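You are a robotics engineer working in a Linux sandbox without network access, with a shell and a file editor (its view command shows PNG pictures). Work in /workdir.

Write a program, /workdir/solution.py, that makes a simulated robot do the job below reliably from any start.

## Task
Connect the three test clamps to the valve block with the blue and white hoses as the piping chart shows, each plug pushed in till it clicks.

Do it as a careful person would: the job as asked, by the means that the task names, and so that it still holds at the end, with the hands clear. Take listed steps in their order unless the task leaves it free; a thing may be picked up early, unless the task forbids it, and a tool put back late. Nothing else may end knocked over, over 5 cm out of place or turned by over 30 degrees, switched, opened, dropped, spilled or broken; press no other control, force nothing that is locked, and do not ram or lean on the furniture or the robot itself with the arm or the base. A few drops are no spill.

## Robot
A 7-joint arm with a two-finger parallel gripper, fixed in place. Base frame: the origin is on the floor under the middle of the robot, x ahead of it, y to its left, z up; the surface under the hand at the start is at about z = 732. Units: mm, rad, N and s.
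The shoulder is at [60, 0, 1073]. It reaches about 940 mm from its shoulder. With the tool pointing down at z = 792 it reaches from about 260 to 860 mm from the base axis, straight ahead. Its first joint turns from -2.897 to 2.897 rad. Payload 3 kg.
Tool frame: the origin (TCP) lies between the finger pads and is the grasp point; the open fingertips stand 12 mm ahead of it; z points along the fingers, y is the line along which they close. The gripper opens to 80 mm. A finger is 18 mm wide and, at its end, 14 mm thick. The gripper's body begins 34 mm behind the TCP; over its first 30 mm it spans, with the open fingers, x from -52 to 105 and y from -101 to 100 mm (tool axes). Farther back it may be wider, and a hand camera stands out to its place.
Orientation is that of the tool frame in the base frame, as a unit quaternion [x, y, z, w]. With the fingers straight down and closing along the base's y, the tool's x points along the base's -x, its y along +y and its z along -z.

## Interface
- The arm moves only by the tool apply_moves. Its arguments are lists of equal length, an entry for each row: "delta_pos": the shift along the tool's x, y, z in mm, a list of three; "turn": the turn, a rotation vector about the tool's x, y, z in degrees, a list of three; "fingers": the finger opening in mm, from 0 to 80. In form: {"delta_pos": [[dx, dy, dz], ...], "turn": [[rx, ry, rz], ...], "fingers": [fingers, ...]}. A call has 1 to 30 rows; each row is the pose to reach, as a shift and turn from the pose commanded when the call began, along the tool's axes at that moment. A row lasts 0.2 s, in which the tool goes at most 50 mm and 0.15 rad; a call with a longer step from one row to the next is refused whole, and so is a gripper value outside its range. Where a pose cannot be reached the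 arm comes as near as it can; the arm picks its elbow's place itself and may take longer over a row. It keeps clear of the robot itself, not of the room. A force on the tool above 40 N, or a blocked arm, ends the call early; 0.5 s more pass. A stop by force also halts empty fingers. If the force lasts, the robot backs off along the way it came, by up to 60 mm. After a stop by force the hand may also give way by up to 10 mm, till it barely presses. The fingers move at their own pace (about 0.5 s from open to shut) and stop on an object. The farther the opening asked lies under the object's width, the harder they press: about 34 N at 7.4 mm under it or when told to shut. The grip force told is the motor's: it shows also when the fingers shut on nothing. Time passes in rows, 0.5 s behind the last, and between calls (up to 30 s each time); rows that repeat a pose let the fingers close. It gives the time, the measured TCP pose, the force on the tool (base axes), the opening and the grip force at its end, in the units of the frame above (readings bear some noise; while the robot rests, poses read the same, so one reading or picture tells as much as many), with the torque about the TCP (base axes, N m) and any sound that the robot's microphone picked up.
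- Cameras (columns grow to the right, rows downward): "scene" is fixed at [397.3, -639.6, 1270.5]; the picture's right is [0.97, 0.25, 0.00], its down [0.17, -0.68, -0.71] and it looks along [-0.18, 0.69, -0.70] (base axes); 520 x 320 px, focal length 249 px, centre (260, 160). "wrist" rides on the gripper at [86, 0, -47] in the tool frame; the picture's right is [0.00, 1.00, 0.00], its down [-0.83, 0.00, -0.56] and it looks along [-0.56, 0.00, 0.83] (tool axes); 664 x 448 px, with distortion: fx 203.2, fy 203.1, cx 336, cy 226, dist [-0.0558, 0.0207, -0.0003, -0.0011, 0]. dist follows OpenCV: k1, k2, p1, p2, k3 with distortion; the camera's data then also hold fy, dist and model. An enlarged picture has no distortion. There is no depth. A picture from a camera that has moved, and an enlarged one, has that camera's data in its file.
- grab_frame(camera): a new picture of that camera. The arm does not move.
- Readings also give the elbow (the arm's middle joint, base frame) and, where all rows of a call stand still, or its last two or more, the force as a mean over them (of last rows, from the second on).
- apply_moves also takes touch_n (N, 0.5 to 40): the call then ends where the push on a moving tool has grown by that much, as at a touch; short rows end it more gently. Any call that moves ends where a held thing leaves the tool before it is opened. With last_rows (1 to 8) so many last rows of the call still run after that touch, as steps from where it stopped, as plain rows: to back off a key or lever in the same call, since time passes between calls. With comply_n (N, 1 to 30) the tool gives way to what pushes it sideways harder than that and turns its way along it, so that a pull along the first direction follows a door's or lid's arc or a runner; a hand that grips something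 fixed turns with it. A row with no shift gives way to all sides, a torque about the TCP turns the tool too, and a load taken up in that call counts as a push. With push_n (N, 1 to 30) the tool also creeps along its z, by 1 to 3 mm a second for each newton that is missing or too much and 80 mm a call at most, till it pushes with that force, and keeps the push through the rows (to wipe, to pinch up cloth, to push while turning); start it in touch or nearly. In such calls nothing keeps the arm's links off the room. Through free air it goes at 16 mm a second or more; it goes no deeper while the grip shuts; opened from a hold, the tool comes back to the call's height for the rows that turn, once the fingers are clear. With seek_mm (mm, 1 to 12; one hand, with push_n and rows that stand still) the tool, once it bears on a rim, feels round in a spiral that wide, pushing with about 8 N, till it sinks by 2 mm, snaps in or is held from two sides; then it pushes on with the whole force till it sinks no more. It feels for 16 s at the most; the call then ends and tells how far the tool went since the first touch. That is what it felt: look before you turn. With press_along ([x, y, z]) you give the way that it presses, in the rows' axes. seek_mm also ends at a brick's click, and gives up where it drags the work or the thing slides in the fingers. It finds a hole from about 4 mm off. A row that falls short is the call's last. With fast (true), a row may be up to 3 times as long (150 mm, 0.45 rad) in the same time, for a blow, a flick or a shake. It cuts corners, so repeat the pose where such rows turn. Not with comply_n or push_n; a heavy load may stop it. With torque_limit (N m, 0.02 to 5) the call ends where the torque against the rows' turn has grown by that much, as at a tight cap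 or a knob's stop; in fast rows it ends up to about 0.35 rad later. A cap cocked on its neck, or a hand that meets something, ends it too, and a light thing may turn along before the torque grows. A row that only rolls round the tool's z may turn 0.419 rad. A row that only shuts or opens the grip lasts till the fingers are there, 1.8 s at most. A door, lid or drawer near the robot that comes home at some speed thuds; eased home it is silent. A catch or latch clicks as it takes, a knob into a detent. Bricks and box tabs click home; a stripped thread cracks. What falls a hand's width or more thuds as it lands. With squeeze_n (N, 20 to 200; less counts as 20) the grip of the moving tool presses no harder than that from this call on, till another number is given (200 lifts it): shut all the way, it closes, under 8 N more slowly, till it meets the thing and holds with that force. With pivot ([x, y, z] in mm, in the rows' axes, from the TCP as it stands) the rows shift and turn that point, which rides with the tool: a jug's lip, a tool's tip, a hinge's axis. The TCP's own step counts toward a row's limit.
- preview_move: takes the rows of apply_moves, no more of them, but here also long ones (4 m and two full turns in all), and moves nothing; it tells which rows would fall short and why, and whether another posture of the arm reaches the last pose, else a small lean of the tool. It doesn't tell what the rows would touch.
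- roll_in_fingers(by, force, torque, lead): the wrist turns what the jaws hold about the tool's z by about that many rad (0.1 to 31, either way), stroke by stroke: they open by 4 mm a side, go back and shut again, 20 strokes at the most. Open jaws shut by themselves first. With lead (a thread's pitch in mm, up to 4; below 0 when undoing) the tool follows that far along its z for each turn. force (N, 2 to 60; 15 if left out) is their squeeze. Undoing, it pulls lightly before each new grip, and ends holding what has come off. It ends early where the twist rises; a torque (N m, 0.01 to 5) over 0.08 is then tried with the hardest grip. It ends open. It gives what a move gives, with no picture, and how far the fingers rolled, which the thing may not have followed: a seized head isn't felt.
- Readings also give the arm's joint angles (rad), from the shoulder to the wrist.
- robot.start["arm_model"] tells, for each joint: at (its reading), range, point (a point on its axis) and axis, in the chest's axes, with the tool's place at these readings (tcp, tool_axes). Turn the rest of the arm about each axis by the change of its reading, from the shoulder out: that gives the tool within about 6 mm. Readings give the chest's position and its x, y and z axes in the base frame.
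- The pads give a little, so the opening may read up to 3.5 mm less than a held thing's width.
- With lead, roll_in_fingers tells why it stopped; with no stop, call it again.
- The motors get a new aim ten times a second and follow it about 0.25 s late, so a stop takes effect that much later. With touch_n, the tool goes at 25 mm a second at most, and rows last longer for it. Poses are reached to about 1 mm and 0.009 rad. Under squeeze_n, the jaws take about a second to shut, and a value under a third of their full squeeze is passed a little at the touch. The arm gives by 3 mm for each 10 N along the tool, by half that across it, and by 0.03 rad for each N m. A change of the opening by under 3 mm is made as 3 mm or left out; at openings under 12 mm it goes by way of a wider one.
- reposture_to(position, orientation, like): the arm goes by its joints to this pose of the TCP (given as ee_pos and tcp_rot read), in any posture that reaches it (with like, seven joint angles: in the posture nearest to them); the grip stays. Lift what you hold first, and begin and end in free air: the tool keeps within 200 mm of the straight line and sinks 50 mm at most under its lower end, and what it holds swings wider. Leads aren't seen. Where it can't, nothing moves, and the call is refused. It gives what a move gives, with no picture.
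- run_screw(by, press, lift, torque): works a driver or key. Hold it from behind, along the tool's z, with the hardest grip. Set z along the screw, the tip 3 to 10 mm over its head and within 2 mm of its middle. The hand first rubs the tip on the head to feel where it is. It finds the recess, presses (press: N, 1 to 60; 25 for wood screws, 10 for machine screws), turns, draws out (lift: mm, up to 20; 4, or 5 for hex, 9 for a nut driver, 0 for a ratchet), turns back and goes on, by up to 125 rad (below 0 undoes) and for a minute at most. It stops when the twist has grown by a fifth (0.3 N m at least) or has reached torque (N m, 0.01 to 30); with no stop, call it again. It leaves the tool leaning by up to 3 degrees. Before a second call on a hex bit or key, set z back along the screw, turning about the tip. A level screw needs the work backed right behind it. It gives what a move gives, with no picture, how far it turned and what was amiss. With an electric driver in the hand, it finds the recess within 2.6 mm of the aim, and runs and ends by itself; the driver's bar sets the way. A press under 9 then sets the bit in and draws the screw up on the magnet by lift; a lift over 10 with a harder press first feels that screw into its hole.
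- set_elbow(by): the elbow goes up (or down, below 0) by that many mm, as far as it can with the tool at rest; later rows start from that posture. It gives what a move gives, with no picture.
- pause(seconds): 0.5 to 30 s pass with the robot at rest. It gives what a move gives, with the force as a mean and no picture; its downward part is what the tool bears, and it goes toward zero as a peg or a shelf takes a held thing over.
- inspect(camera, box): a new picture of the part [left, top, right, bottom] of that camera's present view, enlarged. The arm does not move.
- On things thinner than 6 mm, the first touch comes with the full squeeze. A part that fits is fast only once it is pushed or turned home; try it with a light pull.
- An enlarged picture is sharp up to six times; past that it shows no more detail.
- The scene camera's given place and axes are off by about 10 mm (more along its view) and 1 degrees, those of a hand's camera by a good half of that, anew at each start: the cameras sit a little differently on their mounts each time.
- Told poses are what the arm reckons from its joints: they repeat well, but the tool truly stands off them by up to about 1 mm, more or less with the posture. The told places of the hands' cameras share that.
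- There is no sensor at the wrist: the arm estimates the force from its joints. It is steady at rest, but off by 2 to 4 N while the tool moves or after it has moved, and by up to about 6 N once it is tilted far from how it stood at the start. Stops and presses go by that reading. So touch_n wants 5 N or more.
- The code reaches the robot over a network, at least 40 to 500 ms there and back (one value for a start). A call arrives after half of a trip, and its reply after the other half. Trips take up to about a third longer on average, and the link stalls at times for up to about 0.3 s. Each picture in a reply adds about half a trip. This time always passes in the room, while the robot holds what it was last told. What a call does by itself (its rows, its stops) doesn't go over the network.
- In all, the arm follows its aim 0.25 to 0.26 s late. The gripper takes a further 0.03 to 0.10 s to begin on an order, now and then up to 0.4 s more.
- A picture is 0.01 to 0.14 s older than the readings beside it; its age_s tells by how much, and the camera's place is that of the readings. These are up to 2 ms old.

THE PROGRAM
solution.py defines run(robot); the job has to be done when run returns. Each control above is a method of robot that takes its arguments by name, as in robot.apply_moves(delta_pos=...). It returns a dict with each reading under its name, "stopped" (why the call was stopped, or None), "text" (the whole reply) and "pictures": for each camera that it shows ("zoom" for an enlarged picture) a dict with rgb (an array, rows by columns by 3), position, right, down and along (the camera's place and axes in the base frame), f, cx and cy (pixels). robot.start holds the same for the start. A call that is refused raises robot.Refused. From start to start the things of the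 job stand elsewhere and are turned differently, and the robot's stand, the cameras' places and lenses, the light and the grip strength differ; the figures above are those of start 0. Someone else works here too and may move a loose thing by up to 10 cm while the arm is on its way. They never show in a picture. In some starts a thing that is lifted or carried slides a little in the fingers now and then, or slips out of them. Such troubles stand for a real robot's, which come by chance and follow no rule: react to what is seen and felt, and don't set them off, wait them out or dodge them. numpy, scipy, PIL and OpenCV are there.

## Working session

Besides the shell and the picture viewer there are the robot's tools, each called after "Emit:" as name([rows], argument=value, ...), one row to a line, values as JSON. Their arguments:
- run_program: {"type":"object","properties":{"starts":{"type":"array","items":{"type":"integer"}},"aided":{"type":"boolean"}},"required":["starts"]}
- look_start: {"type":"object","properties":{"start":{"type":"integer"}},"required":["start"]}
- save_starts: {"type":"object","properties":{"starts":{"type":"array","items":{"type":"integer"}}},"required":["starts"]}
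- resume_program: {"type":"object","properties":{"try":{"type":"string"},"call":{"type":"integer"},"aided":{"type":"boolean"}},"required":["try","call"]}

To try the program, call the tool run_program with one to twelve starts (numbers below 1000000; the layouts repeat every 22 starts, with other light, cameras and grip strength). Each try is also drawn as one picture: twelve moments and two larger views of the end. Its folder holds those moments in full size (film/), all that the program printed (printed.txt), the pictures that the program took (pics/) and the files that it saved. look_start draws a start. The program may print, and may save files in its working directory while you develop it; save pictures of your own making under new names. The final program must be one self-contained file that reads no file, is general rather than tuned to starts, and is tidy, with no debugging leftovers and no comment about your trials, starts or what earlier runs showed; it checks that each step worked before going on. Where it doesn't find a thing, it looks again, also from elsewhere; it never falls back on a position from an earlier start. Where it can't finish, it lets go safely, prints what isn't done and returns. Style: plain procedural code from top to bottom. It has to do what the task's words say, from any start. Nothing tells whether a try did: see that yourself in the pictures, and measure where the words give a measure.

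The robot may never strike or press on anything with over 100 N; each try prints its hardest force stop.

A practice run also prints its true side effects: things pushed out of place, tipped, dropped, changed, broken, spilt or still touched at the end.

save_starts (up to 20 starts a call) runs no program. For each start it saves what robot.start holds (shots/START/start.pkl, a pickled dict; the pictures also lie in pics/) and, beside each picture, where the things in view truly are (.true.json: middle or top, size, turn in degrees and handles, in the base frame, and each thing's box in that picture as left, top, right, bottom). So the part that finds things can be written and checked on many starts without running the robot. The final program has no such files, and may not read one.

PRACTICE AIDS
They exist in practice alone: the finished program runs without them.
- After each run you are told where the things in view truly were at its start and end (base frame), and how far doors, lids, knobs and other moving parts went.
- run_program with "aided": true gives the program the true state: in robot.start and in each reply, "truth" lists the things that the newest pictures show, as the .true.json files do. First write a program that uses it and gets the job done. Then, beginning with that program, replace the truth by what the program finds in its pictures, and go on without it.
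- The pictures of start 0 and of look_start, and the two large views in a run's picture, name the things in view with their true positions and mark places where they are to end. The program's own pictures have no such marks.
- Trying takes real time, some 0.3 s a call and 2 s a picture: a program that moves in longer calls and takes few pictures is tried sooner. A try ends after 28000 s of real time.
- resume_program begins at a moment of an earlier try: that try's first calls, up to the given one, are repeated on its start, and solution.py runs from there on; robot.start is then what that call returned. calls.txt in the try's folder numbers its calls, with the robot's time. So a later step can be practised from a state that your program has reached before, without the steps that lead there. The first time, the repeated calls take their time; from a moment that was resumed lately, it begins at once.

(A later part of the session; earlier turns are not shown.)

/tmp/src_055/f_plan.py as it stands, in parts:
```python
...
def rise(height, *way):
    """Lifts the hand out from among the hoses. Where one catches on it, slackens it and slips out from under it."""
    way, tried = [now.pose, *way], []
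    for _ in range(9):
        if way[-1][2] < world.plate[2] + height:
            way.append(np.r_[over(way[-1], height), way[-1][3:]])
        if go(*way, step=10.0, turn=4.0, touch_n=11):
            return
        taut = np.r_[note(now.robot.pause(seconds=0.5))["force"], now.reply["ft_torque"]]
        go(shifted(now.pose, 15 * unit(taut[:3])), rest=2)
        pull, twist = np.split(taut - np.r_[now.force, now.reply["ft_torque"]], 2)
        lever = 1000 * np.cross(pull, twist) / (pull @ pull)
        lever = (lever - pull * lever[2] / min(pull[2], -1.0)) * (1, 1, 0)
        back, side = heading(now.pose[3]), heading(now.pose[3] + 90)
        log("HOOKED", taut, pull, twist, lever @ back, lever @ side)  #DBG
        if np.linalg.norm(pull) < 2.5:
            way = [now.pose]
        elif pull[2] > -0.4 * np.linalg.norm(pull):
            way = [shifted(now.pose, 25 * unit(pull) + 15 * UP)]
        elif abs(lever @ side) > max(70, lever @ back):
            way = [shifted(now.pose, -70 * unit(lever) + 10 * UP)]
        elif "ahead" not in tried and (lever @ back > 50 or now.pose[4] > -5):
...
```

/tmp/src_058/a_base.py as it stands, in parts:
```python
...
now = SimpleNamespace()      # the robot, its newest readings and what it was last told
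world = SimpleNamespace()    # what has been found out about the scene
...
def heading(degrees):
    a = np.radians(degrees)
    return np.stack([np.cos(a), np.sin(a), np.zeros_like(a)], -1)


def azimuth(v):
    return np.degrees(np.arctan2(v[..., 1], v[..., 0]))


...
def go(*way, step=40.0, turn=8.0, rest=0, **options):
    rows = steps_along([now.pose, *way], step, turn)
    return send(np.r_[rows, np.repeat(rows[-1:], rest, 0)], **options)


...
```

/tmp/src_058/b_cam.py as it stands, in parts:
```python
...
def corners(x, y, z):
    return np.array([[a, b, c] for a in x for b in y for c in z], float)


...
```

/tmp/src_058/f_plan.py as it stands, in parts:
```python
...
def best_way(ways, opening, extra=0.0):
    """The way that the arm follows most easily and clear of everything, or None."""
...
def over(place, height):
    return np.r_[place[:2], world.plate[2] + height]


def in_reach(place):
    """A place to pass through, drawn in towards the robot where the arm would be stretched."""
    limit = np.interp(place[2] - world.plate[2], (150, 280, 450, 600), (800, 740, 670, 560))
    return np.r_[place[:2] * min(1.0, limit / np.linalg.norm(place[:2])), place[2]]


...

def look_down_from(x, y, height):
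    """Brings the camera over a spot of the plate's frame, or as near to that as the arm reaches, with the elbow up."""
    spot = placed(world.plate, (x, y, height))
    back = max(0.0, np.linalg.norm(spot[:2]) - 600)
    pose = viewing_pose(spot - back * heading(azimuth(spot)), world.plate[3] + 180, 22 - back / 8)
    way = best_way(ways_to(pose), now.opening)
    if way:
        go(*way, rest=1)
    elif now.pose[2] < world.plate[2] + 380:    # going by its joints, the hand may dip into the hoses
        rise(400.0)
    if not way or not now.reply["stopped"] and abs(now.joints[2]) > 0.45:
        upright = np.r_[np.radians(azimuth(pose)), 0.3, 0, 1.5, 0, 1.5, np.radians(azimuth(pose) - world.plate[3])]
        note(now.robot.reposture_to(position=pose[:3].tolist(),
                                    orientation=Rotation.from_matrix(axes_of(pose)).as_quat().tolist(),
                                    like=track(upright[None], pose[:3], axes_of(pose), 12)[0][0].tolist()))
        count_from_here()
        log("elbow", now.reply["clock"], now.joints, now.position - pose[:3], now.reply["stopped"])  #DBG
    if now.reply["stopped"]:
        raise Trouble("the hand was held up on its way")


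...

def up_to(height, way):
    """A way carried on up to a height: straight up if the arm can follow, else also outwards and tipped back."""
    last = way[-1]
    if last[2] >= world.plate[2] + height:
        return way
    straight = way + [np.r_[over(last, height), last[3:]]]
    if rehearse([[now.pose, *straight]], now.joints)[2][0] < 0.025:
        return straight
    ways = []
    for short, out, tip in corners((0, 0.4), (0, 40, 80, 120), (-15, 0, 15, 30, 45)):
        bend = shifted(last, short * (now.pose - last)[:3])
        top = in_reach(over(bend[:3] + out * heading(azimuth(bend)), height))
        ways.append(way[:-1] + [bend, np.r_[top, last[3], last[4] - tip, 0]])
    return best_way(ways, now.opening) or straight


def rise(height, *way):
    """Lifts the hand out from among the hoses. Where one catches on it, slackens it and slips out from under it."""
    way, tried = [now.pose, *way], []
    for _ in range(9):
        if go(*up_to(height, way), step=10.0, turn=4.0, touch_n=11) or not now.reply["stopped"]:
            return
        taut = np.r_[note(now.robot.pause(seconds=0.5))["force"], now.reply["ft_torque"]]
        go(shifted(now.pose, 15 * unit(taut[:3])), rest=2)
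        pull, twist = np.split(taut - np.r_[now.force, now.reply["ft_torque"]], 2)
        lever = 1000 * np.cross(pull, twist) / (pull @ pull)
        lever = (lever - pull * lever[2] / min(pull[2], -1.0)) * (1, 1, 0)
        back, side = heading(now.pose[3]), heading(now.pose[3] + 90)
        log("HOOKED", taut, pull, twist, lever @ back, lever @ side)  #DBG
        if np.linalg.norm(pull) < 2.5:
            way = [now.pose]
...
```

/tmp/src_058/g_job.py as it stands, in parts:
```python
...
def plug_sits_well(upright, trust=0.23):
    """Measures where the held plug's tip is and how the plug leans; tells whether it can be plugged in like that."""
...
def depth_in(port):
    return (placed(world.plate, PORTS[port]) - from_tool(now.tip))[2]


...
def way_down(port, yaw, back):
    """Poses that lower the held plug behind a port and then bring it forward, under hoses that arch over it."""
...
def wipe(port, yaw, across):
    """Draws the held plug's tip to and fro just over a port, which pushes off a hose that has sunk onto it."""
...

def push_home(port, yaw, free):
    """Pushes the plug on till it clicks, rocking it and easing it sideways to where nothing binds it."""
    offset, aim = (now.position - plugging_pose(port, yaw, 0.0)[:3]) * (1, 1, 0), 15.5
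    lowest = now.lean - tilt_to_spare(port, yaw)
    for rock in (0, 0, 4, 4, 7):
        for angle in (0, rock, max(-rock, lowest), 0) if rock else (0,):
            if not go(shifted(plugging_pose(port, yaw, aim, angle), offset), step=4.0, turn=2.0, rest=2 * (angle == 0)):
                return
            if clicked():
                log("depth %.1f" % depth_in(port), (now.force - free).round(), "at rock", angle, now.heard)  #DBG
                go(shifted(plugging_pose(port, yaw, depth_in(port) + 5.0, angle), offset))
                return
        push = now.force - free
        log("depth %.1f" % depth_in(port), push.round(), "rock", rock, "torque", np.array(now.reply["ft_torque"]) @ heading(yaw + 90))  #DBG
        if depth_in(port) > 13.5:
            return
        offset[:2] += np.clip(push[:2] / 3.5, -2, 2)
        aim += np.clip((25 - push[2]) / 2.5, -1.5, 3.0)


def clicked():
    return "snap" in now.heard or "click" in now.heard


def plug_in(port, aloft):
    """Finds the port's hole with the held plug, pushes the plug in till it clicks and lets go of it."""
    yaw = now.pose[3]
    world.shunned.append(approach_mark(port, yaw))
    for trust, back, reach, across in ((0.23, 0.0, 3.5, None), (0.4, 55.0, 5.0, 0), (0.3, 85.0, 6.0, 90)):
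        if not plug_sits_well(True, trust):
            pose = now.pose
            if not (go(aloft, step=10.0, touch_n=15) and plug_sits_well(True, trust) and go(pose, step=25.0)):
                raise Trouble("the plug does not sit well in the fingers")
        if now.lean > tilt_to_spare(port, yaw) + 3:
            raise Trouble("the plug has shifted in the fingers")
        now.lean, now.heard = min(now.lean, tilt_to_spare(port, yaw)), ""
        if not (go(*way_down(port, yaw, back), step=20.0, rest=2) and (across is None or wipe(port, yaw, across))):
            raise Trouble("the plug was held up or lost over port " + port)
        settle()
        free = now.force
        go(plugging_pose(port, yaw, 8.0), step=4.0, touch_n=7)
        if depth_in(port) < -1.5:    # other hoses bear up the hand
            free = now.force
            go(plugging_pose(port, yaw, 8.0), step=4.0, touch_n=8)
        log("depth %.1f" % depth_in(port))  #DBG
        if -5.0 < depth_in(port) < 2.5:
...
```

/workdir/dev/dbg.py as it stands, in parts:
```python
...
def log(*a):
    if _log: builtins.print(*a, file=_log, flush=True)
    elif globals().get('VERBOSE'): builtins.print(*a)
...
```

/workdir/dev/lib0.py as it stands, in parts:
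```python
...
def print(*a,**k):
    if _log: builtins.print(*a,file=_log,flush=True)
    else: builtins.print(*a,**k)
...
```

View /workdir/v/a.png

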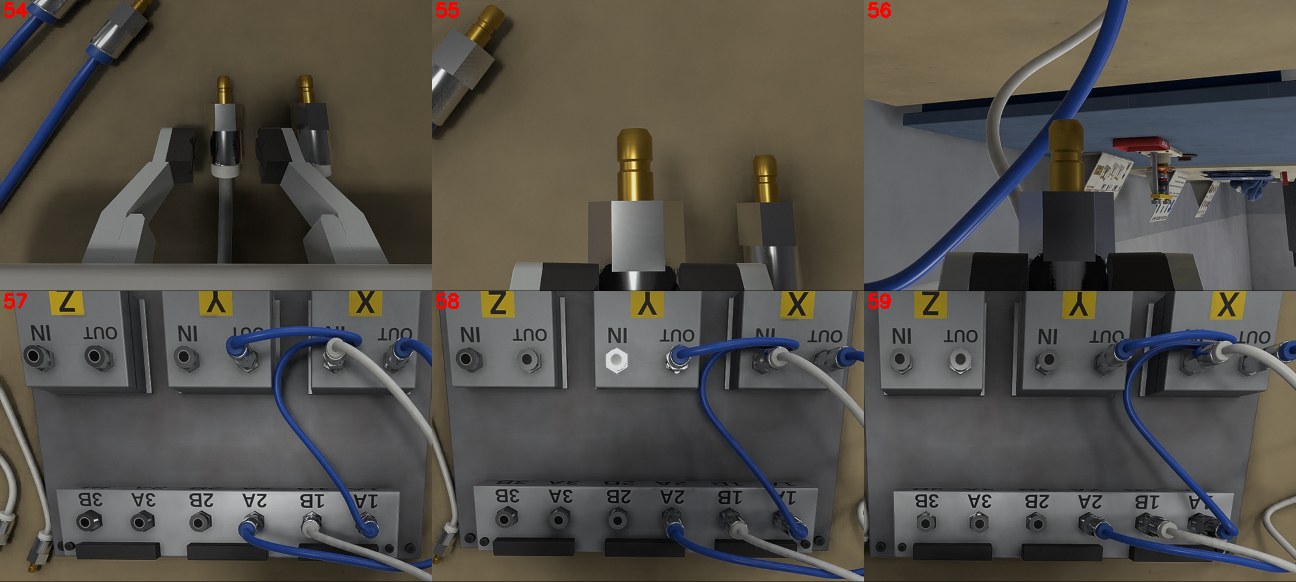

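```bash
cd /workdir && python3 - <<'EOF'
def sub(f,a,b):
    s=open(f).read(); assert s.count(a)==1,(f,a,s.count(a)); open(f,'w').write(s.replace(a,b))
F='src/f_plan.py'; G='src/g_job.py'
s=open(F).read()
i=s.index('def up_to(height, way):'); j=s.index('def rise(height')
s=s[:i]+s[j:]
s=s.replace('def look_down_from(','''def way_up(height):
    """A way to a height that the arm can follow, outwards and tipped back as far as its wrist needs that; or None."""
    out, tip, _ = corners((0, 40, 80, 120), (0, 15, 30, 45), (0,)).T
    tops = [in_reach(over(now.pose[:3] + far * heading(azimuth(now.pose)), height + back)) for far, back in zip(out, tip)]
    ways = [[np.r_[top, now.pose[3], now.pose[4] - back, 0]] for top, back in zip(tops, tip)]
    return best_way(ways, now.opening, out / 20 + tip / 2)


def look_down_from(''')
open(F,'w').write(s)
sub(F,'''    out, tip, _ = corners((0, 40, 80, 120), (0, 15, 30, 45), (0,)).T
    tops = [in_reach(over(now.pose[:3] + far * heading(azimuth(now.pose)), height + back)) for far, back in zip(out, tip)]
    ways = [[np.r_[top, now.pose[3], now.pose[4] - back, 0]] for top, back in zip(tops, tip)]
    return best_way(ways, now.opening, out / 20 + tip / 2)
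''','''    outward, choices = heading(azimuth(now.pose)), corners((0, 40, 80, 120), (0, 15, 30, 45), (0,))
    ways = [[np.r_[in_reach(over(now.pose[:3] + out * outward, height + tip)), now.pose[3], now.pose[4] - tip, 0]]
            for out, tip, _ in choices]
    return best_way(ways, now.opening, choices @ (0.05, 0.5, 0))
''')
sub(F,'''    elif now.pose[2] < world.plate[2] + 380:    # going by its joints, the hand may dip into the hoses
        rise(400.0)
''','''    elif now.pose[2] < world.plate[2] + 380 and (lift := way_up(400.0)):
        rise(380.0, *lift)    # going by its joints, the hand may dip into the hoses
''')
sub(F,'''        if go(*up_to(height, way), step=10.0, turn=4.0, touch_n=11) or not now.reply["stopped"]:
            return
''','''        if way[-1][2] < world.plate[2] + height:
            way.append(np.r_[over(way[-1], height), way[-1][3:]])
        if go(*way, step=10.0, turn=4.0, touch_n=11):
            return
        if not now.reply["stopped"]:    # the arm could not follow
            log("SHORT")  #DBG
            if way := way_up(height):
                continue
            return
''')
s=open(G).read()
i=s.index('    for trust, back, reach, across in'); j=s.index('        if not plug_sits_well(True, trust):')
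s=s[:i]+'''    approaches = [(0.0, 3.5, None), (55.0, 5.0, 0), (85.0, 6.0, 90)]    # the later ones get past hoses over the port
    for trust in (0.23, 0.35, 0.3):
        back, reach, across = approaches[0]
'''+s[j:]
open(G,'w').write(s)
sub(G,'''        if not (go(*way_down(port, yaw, back), step=20.0, rest=2) and (across is None or wipe(port, yaw, across))):
''','''        down = go(*way_down(port, yaw, back), step=20.0, rest=2, **({"touch_n": 20} if back else {}))
        if not (down and (across is None or wipe(port, yaw, across))):
''')
sub(G,'''            push_home(port, yaw, free)
        go(np.r_[now.position, now.pose[3:]])
        if clicked():''','''            push_home(port, yaw, free)
        elif depth_in(port) < 2.5:
            approaches.pop(0)
        go(np.r_[now.position, now.pose[3:]])
        if clicked():''')
EOF
./mk.sh; sed -n '/^def plug_in/,/^# ---/p' src/g_job.py; python3 - <<'EOF'
import re,glob,numpy as np
for rr in ('047','055','058'):
    O=[];bad=0
    for run in sorted(glob.glob(f'runs/{rr}*')):
        L=open(run+'/log.txt').read().split('\n')
        for i,l in enumerate(L):
            m=re.match(r'took high (\S+) width (\S+)',l)
            if m:
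                h=[x for x in L[i:i+6] if x.startswith('held')]
                O.append((float(m[1]),float(h[0].split()[1]) if h else np.nan))
            bad+='taken badly' in l
    O=np.array(O); print(rr,len(O),bad,'high',np.percentile(O[:,0],[5,25,50,75,95]).round(1),'out',np.nanpercentile(O[:,1],[5,25,50,75,90,95]).round(1))
EOF
```

```text
def plug_in(port, aloft):
    """Finds the port's hole with the held plug, pushes the plug in till it clicks and lets go of it."""
    yaw = now.pose[3]
    world.shunned.append(approach_mark(port, yaw))
    approaches = [(0.0, 3.5, None), (55.0, 5.0, 0), (85.0, 6.0, 90)]    # the later ones get past hoses over the port
    for trust in (0.23, 0.35, 0.3):
        back, reach, across = approaches[0]
        if not plug_sits_well(True, trust):
            pose = now.pose
            if not (go(aloft, step=10.0, touch_n=15) and plug_sits_well(True, trust) and go(pose, step=25.0)):
                raise Trouble("the plug does not sit well in the fingers")
        if now.lean > tilt_to_spare(port, yaw) + 3:
            raise Trouble("the plug has shifted in the fingers")
        now.lean, now.heard = min(now.lean, tilt_to_spare(port, yaw)), ""
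        down = go(*way_down(port, yaw, back), step=20.0, rest=2, **({"touch_n": 20} if back else {}))
        if not (down and (across is None or wipe(port, yaw, across))):
            raise Trouble("the plug was held up or lost over port " + port)
        settle()
        free = now.force
        go(plugging_pose(port, yaw, 8.0), step=4.0, touch_n=7)
        if depth_in(port) < -1.5:    # other hoses bear up the hand
            free = now.force
            go(plugging_pose(port, yaw, 8.0), step=4.0, touch_n=8)
        log("depth %.1f" % depth_in(port))  #DBG
        if -5.0 < depth_in(port) < 2.5:
            feel_for_hole(reach)
            log("depth %.1f" % depth_in(port), "moved", (now.position - plugging_pose(port, yaw, 7.0)[:3]) @ np.c_[heading(yaw), heading(yaw + 90)])  #DBG
        if 2.5 <= depth_in(port) < 12.0:
            push_home(port, yaw, free)
        elif depth_in(port) < 2.5:
            approaches.pop(0)
        go(np.r_[now.position, now.pose[3:]])
        if clicked():
            break
        if now.width < 8:
            raise Trouble("the plug slipped out over port " + port)
        rise(150.0)
    else:
        raise Trouble("the plug did not click into port " + port)
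    world.plugged.add(port)
    back_off(75.0)


# ---------------------------------------------------------------- the job
047 164 16 high [-1.2 -0.3  0.   0.4  2.5] out [36.8 37.7 38.3 39.  40.2 44. ]
055 151 4 high [-1.6 -0.5  0.   0.4  1.7] out [37.  37.8 38.6 39.2 39.8 40.8]
058 168 16 high [-0.5 -0.1  0.2  0.6  1.6] out [37.  37.8 38.3 38.8 41.6 43.6]
```

```bash
cd /workdir; ls; cat mkfinal.sh; wc -l src/*; diff -r src /tmp/src_058
```

```text
__pycache__
dev
mk.sh
mkfinal.sh
pics
runs
shots
solution.py
src
start0
v
#!/bin/bash
cd /workdir; cat src/*.py | grep -v '#DBG$' > solution.py; python3 -m py_compile solution.py
  174 src/a_base.py
   81 src/b_cam.py
  110 src/c_plate.py
   35 src/d_chart.py
  125 src/d_hose.py
   44 src/d_tip.py
  101 src/e_arm.py
  192 src/f_plan.py
  709 src/g_job.py
 1571 total
diff -r src/f_plan.py /tmp/src_058/f_plan.py
58,65d57
< def way_up(height):
<     """A way to a height that the arm can follow, outwards and tipped back as far as its wrist needs that; or None."""
<     outward, choices = heading(azimuth(now.pose)), corners((0, 40, 80, 120), (0, 15, 30, 45), (0,))
<     ways = [[np.r_[in_reach(over(now.pose[:3] + out * outward, height + tip)), now.pose[3], now.pose[4] - tip, 0]]
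<             for out, tip, _ in choices]
<     return best_way(ways, now.opening, choices @ (0.05, 0.5, 0))
< 
< 
74,75c66,67
<     elif now.pose[2] < world.plate[2] + 380 and (lift := way_up(400.0)):
<         rise(380.0, *lift)    # going by its joints, the hand may dip into the hoses
---
>     elif now.pose[2] < world.plate[2] + 380:    # going by its joints, the hand may dip into the hoses
>         rise(400.0)
97a90,105
> def up_to(height, way):
>     """A way carried on up to a height: straight up if the arm can follow, else also outwards and tipped back."""
>     last = way[-1]
>     if last[2] >= world.plate[2] + height:
>         return way
>     straight = way + [np.r_[over(last, height), last[3:]]]
>     if rehearse([[now.pose, *straight]], now.joints)[2][0] < 0.025:
>         return straight
>     ways = []
>     for short, out, tip in corners((0, 0.4), (0, 40, 80, 120), (-15, 0, 15, 30, 45)):
>         bend = shifted(last, short * (now.pose - last)[:3])
>         top = in_reach(over(bend[:3] + out * heading(azimuth(bend)), height))
>         ways.append(way[:-1] + [bend, np.r_[top, last[3], last[4] - tip, 0]])
>     return best_way(ways, now.opening) or straight
> 
> 
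102,109c110
<         if way[-1][2] < world.plate[2] + height:
<             way.append(np.r_[over(way[-1], height), way[-1][3:]])
<         if go(*way, step=10.0, turn=4.0, touch_n=11):
<             return
<         if not now.reply["stopped"]:    # the arm could not follow
<             log("SHORT")  #DBG
<             if way := way_up(height):
<                 continue
---
>         if go(*up_to(height, way), step=10.0, turn=4.0, touch_n=11) or not now.reply["stopped"]:
diff -r src/g_job.py /tmp/src_058/g_job.py
553,555c553
<     approaches = [(0.0, 3.5, None), (55.0, 5.0, 0), (85.0, 6.0, 90)]    # the later ones get past hoses over the port
<     for trust in (0.23, 0.35, 0.3):
<         back, reach, across = approaches[0]
---
>     for trust, back, reach, across in ((0.23, 0.0, 3.5, None), (0.4, 55.0, 5.0, 0), (0.3, 85.0, 6.0, 90)):
563,564c561
<         down = go(*way_down(port, yaw, back), step=20.0, rest=2, **({"touch_n": 20} if back else {}))
<         if not (down and (across is None or wipe(port, yaw, across))):
---
>         if not (go(*way_down(port, yaw, back), step=20.0, rest=2) and (across is None or wipe(port, yaw, across))):
578,579d574
<         elif depth_in(port) < 2.5:
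<             approaches.pop(0)
```

```bash
cd /workdir; ./mkfinal.sh; wc solution.py; grep -n "log(\|DBG\|pickle\|open(" solution.py; awk 'length>120' solution.py | wc -l; sed -n 1,420p solution.py
```

```text
 1533  9676 75371 solution.py
282:    grey = np.log(grey + 20)
357:    red, green, blue = np.moveaxis(np.log(ndimage.uniform_filter1d(halves, 3, axis=0) + 8), -1, 0)
412:    warmth = np.log((flat[..., 0] + 6) / (flat[..., 2] + 6)) - world.table_warmth
413:    light = np.log(flat.mean(-1) + 6)
530:    return np.log((rgb[..., 0] + 8) / (rgb[..., 2] + 8)) - world.table_warmth
911:    redness, warmth = (np.log((view.rgb[..., 0] + 6.0) / (view.rgb[..., k] + 6.0)) for k in (1, 2))
0
"""Connects three test clamps to a valve block with six hoses, as the piping chart shows.

Lengths are in mm. A pose is [x, y, z, yaw, pitch, roll] with angles in degrees: with pitch and roll zero the
fingers point down and the hand camera stands out towards the yaw; a positive pitch swings the fingers that way too.
"""
from itertools import combinations
from types import SimpleNamespace

import cv2
import numpy as np
from scipy import ndimage
from scipy.optimize import least_squares, linear_sum_assignment
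from scipy.spatial import KDTree
from scipy.spatial.transform import Rotation

UP = np.array([0.0, 0.0, 1.0])
TABLE_GUESS = 725.0

# The test plate in its own frame: x from the clamps to the valve block, y to the left, z above the table.
VALVE_PORTS = {name: np.array([67.0, y, 53.0]) for name, y in
               zip(("1A", "1B", "2A", "2B", "3A", "3B"), (124, 76, 24, -24, -76, -124))}
CLAMP_PORTS = {name: np.array([-67.0, y, 64.0]) for name, y in
               zip(("X OUT", "X IN", "Y OUT", "Y IN", "Z OUT", "Z IN"), (142, 94, 24, -24, -94, -142))}
PORTS = {**VALVE_PORTS, **CLAMP_PORTS}
CLAMP_LABEL, CLAMP_PITCH, HOLE_RADIUS = (-110.0, 0.0, 51.0), 118.0, 3.7

# The chart is an A3 sheet that leans back. Places on it are (up the sheet, to the left of its middle).
CHART_SIZE, CHART_SLOPE = (300.0, 420.0), np.radians(60)
CHART_LABEL, CHART_PITCH = (32.3, 59.4), 97.2
CHART_VALVE_Y, CHART_CLAMP_Y = (162, 122.5, 79.6, 40, -3.2, -42.7), (176.3, 137, 79.4, 40, -18, -57.3)
CHART_LINE = (209.6, 185.0, 113.0, 89.0)    # a line's dot at the valve, its two bends and its dot at the clamp

# A plug, measured back from its tip: the brass nose, the hexagon, the round barrel and the collar end here.
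NOSE, HEXAGON, BARREL, COLLAR = 13.0, 25.0, 40.0, 45.0
PLUG_RADIUS, NOSE_RADIUS, HOSE_LENGTH, NOSE_SHOWN = 8.0, 3.08, 365.0, 14.2

# A lying plug is taken by its barrel with the hand pitched by TILT, so that a quarter turn sets it upright.
GRIP_BACK, GRIP_ABOVE, TILT = 38.5, 8.3, 47.0
OPEN, WIDE = 29.0, 39.0
# In the tool's axes: the way a held plug points, its side, and the way from it to the hand camera.
PLUG_AXES = Rotation.from_euler("y", -TILT, degrees=True).as_matrix().T * [[1], [1], [-1]]

now = SimpleNamespace()      # the robot, its newest readings and what it was last told
world = SimpleNamespace()    # what has been found out about the scene


class Trouble(Exception):
    """A step did not work out."""


# ---------------------------------------------------------------- geometry

def unit(v):
    v = np.asarray(v, float)
    return v / np.maximum(np.linalg.norm(v, axis=-1, keepdims=True), 1e-9)


def heading(degrees):
    a = np.radians(degrees)
    return np.stack([np.cos(a), np.sin(a), np.zeros_like(a)], -1)


def azimuth(v):
    return np.degrees(np.arctan2(v[..., 1], v[..., 0]))


def wrap(degrees):
    return (degrees + 180.0) % 360.0 - 180.0


def axes_of(poses):
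    angles = np.asarray(poses, float)[..., [3, 5, 4]] + [0, 180, 0]
    turns = Rotation.from_euler("ZXY", angles.reshape(-1, 3), degrees=True)
    return turns.as_matrix().reshape(angles.shape + (3,))


def pose_of(position, axes):
    yaw, roll, pitch = Rotation.from_matrix(axes @ np.diag([1.0, -1.0, -1.0])).as_euler("ZXY", degrees=True)
    return np.r_[position, yaw, -pitch, roll]


def placed(frame, points):
    """Points of a frame (x, y, z, yaw) that stands on the table, in the base frame."""
    return np.asarray(points, float) @ Rotation.from_euler("z", frame[3], degrees=True).as_matrix().T + frame[:3]


def seen_from(frame, points):
    return (np.asarray(points, float) - frame[:3]) @ Rotation.from_euler("z", frame[3], degrees=True).as_matrix()


# ---------------------------------------------------------------- talking to the robot

def hear(reply):
    sounds = str(reply.get("heard") or "")
    now.heard += sounds
    now.popped |= "pop" in sounds


def note(reply):
    now.reply = reply
    now.position = np.array(reply["ee_pos"], float)
    now.axes = Rotation.from_quat(reply["tcp_rot"]).as_matrix()
    now.joints = np.array(reply["joint angles"], float)
    now.force = np.array(reply.get("mean force", reply["force"]), float)
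    now.width = reply["gripper_width"]
    hear(reply)
    if reply["stopped"]:
        count_from_here()
    return reply


def count_from_here():
    """Takes the pose that the arm has reached for the one that it was told."""
    now.pose = pose_of(now.position, now.axes)


def steps_along(way, step=40.0, turn=8.0):
    """Rows from the first pose of a way through the others, each yaw reached the short way round."""
    rows = []
    for a, b in zip(way, way[1:]):
        change = np.asarray(b, float) - a
        change[3] = wrap(change[3])
        count = int(np.ceil(max(np.linalg.norm(change[:3]) / step, np.linalg.norm(change[3:]) / turn, 1)))
        rows += [a + change * k / count for k in range(1, count + 1)]
    return np.array(rows)


def send(rows, **options):
    """Runs rows of poses; tells whether they ran to their end."""
    rows = np.asarray(rows, float)
    for first in range(0, len(rows), 30):
        part = rows[first:first + 30]
        origin, axes = now.pose[:3], axes_of(now.pose)
        now.pose = part[-1].copy()
        reply = note(now.robot.apply_moves(
            delta_pos=((part[:, :3] - origin) @ axes).tolist(),
            turn=Rotation.from_matrix(axes.T @ axes_of(part)).as_rotvec(degrees=True).tolist(),
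            fingers=[now.opening] * len(part), **options))
        miss = np.linalg.norm(now.position - now.pose[:3]) - 0.3 * np.linalg.norm(now.force)    # the arm gives
        if reply["stopped"] or miss > 25:
            count_from_here()
            return False
    twist = np.degrees(Rotation.from_matrix(now.axes.T @ axes_of(now.pose)).magnitude())
    if now.pose[2] > TABLE_GUESS + 140 and (miss > 2 or twist > 0.7 + 2 * np.linalg.norm(reply["ft_torque"])):
        count_from_here()
    return True


def go(*way, step=40.0, turn=8.0, rest=0, **options):
    rows = steps_along([now.pose, *way], step, turn)
    return send(np.r_[rows, np.repeat(rows[-1:], rest, 0)], **options)


def settle():
    """Takes out what the arm is off from the pose that it was told."""
    pose = now.pose
    count_from_here()
    return go(pose, step=10.0, rest=1, touch_n=12)


def shifted(pose, by):
    return np.r_[pose[:3] + by, pose[3:]]


def set_fingers(opening):
    now.opening = opening
    return send([now.pose] * 3)


def open_fingers():
    return set_fingers(now.opening or max(OPEN, now.width + 10))


# ---------------------------------------------------------------- pictures

def camera_of(picture):
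    return SimpleNamespace(
        rgb=picture["rgb"], told_place=np.array(picture["position"], float),
        told_axes=np.column_stack([picture["right"], picture["down"], picture["along"]]),
        focal=np.array([picture["f"], picture.get("fy", picture["f"])]),
        centre=np.array([picture["cx"], picture["cy"]]), dist=picture.get("dist"))


def true_pose(view, mount=None):
    """Place and axes of the hand camera, allowing for how it sits on its mount."""
    mount = world.mount if mount is None else mount
    return view.told_place + view.told_axes @ mount[:3], view.told_axes @ Rotation.from_rotvec(mount[3:]).as_matrix()


def project(view, points, mount=None):
    place, axes = true_pose(view, mount)
    local = (np.asarray(points, float) - place) @ axes
    xy = local[..., :2] / np.maximum(local[..., 2:], 1.0)
    if view.dist is not None:
        r2 = np.minimum((xy ** 2).sum(-1, keepdims=True), 4.0)
        xy = xy * (1 + view.dist[0] * r2 + view.dist[1] * r2 ** 2)
    return view.centre + view.focal * xy


def top_view(view, origin, yaw, size, scale):
    """The picture laid flat on a level plane: rows run along the yaw, columns to its left. Also each pixel's place."""
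    along, across = ((np.arange(int(s * scale)) - (int(s * scale) - 1) / 2) / scale for s in size)
    places = origin + along[:, None, None] * heading(yaw) + across[None, :, None] * heading(yaw + 90.0)
    return sample(view, places), places


def sample(view, places):
    pixels = (project(view, places) - 0.5).astype(np.float32)
    return cv2.remap(view.rgb, pixels[..., 0], pixels[..., 1], cv2.INTER_LINEAR).astype(np.float32)


def hand_camera(position, axes):
    return SimpleNamespace(**{**vars(world.lens), "told_place": position + axes @ world.lens.told_place,
                              "told_axes": axes @ world.lens.told_axes})


def hand_picture(reply, name):
    hear(reply)
    return camera_of(reply["pictures"][name])


def take_picture(points=None):
    """A picture of the hand camera: the whole view, or enlarged to take in the given points."""
    if points is None:
        return hand_picture(now.robot.grab_frame(camera="wrist"), "wrist")
    pixels = project(hand_camera(now.position, now.axes), points)
    limit = np.array(world.lens.rgb.shape[1::-1])
    low, high = np.clip(pixels.min(0), 0, limit - 20), np.clip(pixels.max(0), 20, limit)
    box = [int(v) for v in (*low, *np.maximum(high, low + 20))]
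    return hand_picture(now.robot.inspect(camera="wrist", box=box), "zoom")


def viewing_pose(place, yaw, pitch):
    """The pose that puts the hand camera at a place; at a pitch of 34 it looks straight down."""
    pose = np.array([0, 0, 0, yaw, pitch, 0.0])
    pose[:3] = place - axes_of(pose) @ world.lens.told_place
    return pose


def corners(x, y, z):
    return np.array([[a, b, c] for a in x for b in y for c in z], float)


def blobs(mask, places, scale):
    """Centre, area and places of each patch of a mask."""
    labels = ndimage.label(mask)[0]
    found = []
    for k, box in enumerate(ndimage.find_objects(labels), 1):
        points = places[box][labels[box] == k]
        found.append((points.mean(0), len(points) / scale ** 2, points))
    return found


# ---------------------------------------------------------------- the test plate

def yellow(rgb):
    red, green, blue = np.moveaxis(rgb, -1, 0)
    return (red > 50) & (green > 0.65 * red) & (green < 1.1 * red) & (blue < 0.52 * green)


def frame_from_labels(view, table, middle, pitch):
    """The frame of a thing that faces the robot with three yellow labels in a row, or None.

    middle is the place of the middle label in that frame, and pitch the step from one label to the next."""
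    flat, places = top_view(view, np.r_[view.told_place[:2], table + middle[2]], 0.0, (1400, 1400), 0.7)
    patches = cv2.morphologyEx(yellow(flat).astype(np.uint8), cv2.MORPH_CLOSE, np.ones((7, 7)))
    labels = [centre for centre, area, _ in blobs(patches, places, 0.7) if 120 < area < 2500]
    best, frame = 14.0, None
    for trio in combinations(labels, 3):
        for k in range(3):
            left, centre, right = np.roll(trio, k, 0)
            misfit = abs(np.linalg.norm(left - right) / 2 - pitch) + np.linalg.norm(left + right - 2 * centre)
            if misfit < best:
                yaw = azimuth(left - right) - 90
                yaw = wrap(yaw if heading(yaw) @ centre > 0 else yaw + 180)
                best, frame = misfit, np.r_[placed(np.r_[np.mean(trio, 0), yaw], -np.array(middle)), yaw]
    return frame


def hole_scores(grey, scale):
    """How much each pixel looks like the middle of a port: a dark disc, lighter all round."""
    grey = np.log(grey + 20)
    disc = cv2.getStructuringElement(cv2.MORPH_ELLIPSE, (int(4.5 * scale) | 1,) * 2).astype(np.float32)
    inside = cv2.filter2D(grey, -1, disc / disc.sum())
    smooth = cv2.GaussianBlur(grey, (0, 0), 0.4 * scale)
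    rim = [ndimage.shift(smooth, 4.7 * scale * heading(a)[:2], order=1, mode="nearest") for a in range(0, 360, 30)]
    return np.clip(np.sort(rim, 0)[:6].mean(0) - inside, 0, 0.8)


def hole_middle(view, guess):
    """The middle of the dark disc round a guess, from a circle through its edge; None if it is not clear."""
    radii, rays = np.arange(1.5, 6.01, 0.1), heading(np.arange(0, 360, 10.0))
    for _ in range(2):
        grey = sample(view, guess + rays[:, None] * radii[None, :, None]).mean(-1)
        rise = ndimage.gaussian_filter1d(grey, 3, axis=1, order=1) * (np.abs(radii - HOLE_RADIUS) < 1.4)
        edge = radii[rise.argmax(1)]
        design = np.c_[rays[:, :2], np.ones(len(rays))]
        fit = least_squares(lambda c: design @ c - edge, [0, 0, HOLE_RADIUS], loss="soft_l1", f_scale=0.15)
        guess = guess + np.r_[fit.x[:2], 0]
    return guess if np.median(np.abs(fit.fun)) < 0.2 and abs(fit.x[2] - HOLE_RADIUS) < 0.9 else None


def ports_in(view, reach):
    """Pixel of each port that a picture shows, looked for within reach of where it is expected."""
    scale, found = 3.0, {}
    for row in (VALVE_PORTS, CLAMP_PORTS):
        layout = np.array(list(row.values()))
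        middle = placed(world.plate, layout.mean(0))
        flat, places = top_view(view, middle, world.plate[3], (2 * reach + 40, 2 * reach + 330), scale)
        score = hole_scores(flat.mean(-1), scale)
        wide = cv2.dilate(score, np.ones((7, 7)))
        shifts = np.mgrid[-reach:reach + 1, -reach:reach + 1].reshape(2, -1).T
        best = 0.0, None
        for slant in np.linspace(-0.04, 0.04, 9):
            for stretch in np.linspace(0.96, 1.04, 9):
                offsets = shifts[:, None] + layout[:, 1:2] * [slant, stretch]
                cells = np.round(offsets * scale + (np.array(score.shape) - 1) / 2).astype(int)
                totals = wide[cells[..., 0], cells[..., 1]].sum(1)
                if totals.max() > best[0]:
                    best = totals.max(), cells[totals.argmax()]
        if best[0] < 1.0:
            continue
        for name, (i, j) in zip(row, best[1]):
            near = np.s_[i - 6:i + 7, j - 6:j + 7]
            peak = np.unravel_index(score[near].argmax(), score[near].shape)
            hole = hole_middle(view, places[near][peak]) if score[near][peak] > 0.15 else None
            if hole is not None:
                found[name] = project(view, hole)
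    return found


def adjust(sightings):
    """Fits the plate's frame and the camera's seat on its mount to all ports seen so far."""
    def misfit(x):
        pixels = [(project(view, placed(x[:4], [PORTS[name] for name in found]), x[4:]) - list(found.values())).ravel()
                  for view, found in sightings]
        return np.concatenate(pixels + [x[4:7] / 20, x[7:] / 0.04])

    fit = least_squares(misfit, np.r_[world.plate, world.mount], loss="soft_l1", f_scale=0.7,
                        x_scale=[1] * 7 + [0.004] * 3)
    world.plate, world.mount = fit.x[:4], fit.x[4:]
    return np.median(np.abs(fit.fun))


def shows_hole(view, port):
    """Whether a picture shows the dark hole of a port, so that there is no plug in it."""
    flat, places = top_view(view, placed(world.plate, PORTS[port]), 0.0, (17, 17), 3.0)
    score, places = hole_scores(flat.mean(-1), 3.0)[19:32, 19:32], places[19:32, 19:32]
    return score.max() > 0.55 and hole_middle(view, places.reshape(-1, 3)[score.argmax()]) is not None


def nose_shown(view, port):
    """How many mm of brass nose a picture from the side shows over a port; none where the plug is home."""
    top = placed(world.plate, PORTS[port])
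    around = NOSE_RADIUS * heading(azimuth(view.told_place - top) + np.linspace(-40, 40, 10))
    halves = sample(view, top + np.arange(-1, 12, 0.2)[:, None, None] * UP + around).reshape(-1, 2, 5, 3).mean(2)
    red, green, blue = np.moveaxis(np.log(ndimage.uniform_filter1d(halves, 3, axis=0) + 8), -1, 0)
    # Chrome mirrors the table and the yellow labels, but brass is redder than both.
    brass = (red - blue > world.table_warmth + 0.25) & (red - green > world.table_redness + 0.075)
    return 0.2 * np.count_nonzero(brass.all(1))


# ---------------------------------------------------------------- the chart

def on_chart(up, left):
    up, left = np.broadcast_arrays(up, left)
    return np.stack([up * np.cos(CHART_SLOPE), left, 3 + up * np.sin(CHART_SLOPE)], -1)


def lines_on_chart(view):
    """(valve port, clamp port, colour) of each line that the chart's drawing shows, or None if it is unclear."""
    up, left = np.mgrid[0:CHART_SIZE[0], -CHART_SIZE[1] / 2:CHART_SIZE[1] / 2]
    sheet = sample(view, placed(world.chart, on_chart(up, left)))
    paper = np.median(sheet[120:180, 130:390], axis=(0, 1))
    inks = {"blue": sheet[..., 2] / paper[2] > 1.8 * sheet[..., 0] / paper[0], "white": sheet[..., 2] > 1.08 * paper[2]}
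    along = np.linspace(CHART_LINE[-1], CHART_LINE[0], 60)
    lines = [[np.interp(along, CHART_LINE[::-1], (low, low, high, high)) for low in CHART_CLAMP_Y]
             for high in CHART_VALVE_Y]
    columns = np.round(np.array(lines) + CHART_SIZE[1] / 2).astype(int)
    inked = np.array([ndimage.binary_dilation(ink, iterations=3)[along.astype(int), columns].mean(-1)
                      for ink in inks.values()])
    pairs = list(zip(*linear_sum_assignment(-inked.max(0))))
    if min(inked[:, i, j].max() for i, j in pairs) < 0.75:
        return None
    return [(list(VALVE_PORTS)[i], list(CLAMP_PORTS)[j], list(inks)[inked[:, i, j].argmax()]) for i, j in pairs]


def hidden_by_chart(eye, places):
    eye, places = seen_from(world.chart, eye), seen_from(world.chart, places)
    normal = np.array([-np.sin(CHART_SLOPE), 0, np.cos(CHART_SLOPE)])
    share = (eye @ normal) / ((eye - places) @ normal)
    hit = eye + share[..., None] * (places - eye)
    on_sheet = (np.abs(hit[..., 1]) < CHART_SIZE[1] / 2 + 4) & (hit[..., 2] < on_chart(CHART_SIZE[0], 0.0)[2] + 4)
    return (share > 0) & (share < 1) & on_sheet


# ---------------------------------------------------------------- hoses and plugs

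def ramp(x, low, high):
    return np.clip((x - low) / (high - low), 0, 1)


def on_plate(places):
    x, y, _ = np.moveaxis(seen_from(world.plate, places), -1, 0)
    return (np.abs(x + 26) < 140) & (np.abs(y) < 187)


def colour_maps(view, origin, size, scale):
    """A flat map at the height of a lying plug's axis: how brassy, blue, white and unlike the table each spot is."""
    flat, places = top_view(view, origin, 0.0, size, scale)
    shown = ndimage.binary_erosion(flat.sum(-1) > 0, iterations=2) & ~hidden_by_chart(view.told_place, places)
    warmth = np.log((flat[..., 0] + 6) / (flat[..., 2] + 6)) - world.table_warmth
    light = np.log(flat.mean(-1) + 6)
    wood = (shown & (np.abs(warmth) < 0.09)).astype(np.float32)
    around = [cv2.blur(m, (int(50 * scale),) * 2) for m in (light * wood, wood)]
    lighter = light - (around[0] + 1e-3 * np.median(light[shown])) / (around[1] + 1e-3)
    white = ramp(-warmth, 0.08, 0.2) * ramp(-warmth, 0.8, 0.55) * ramp(lighter, -0.1, 0.12)
    white *= 1 - 0.6 * on_plate(places)
    layers = dict(brass=ramp(warmth, 0.15, 0.55), blue=ramp(-warmth, 0.6, 1.2), white=white,
                  thing=ramp(np.abs(warmth), 0.07, 0.22))
```

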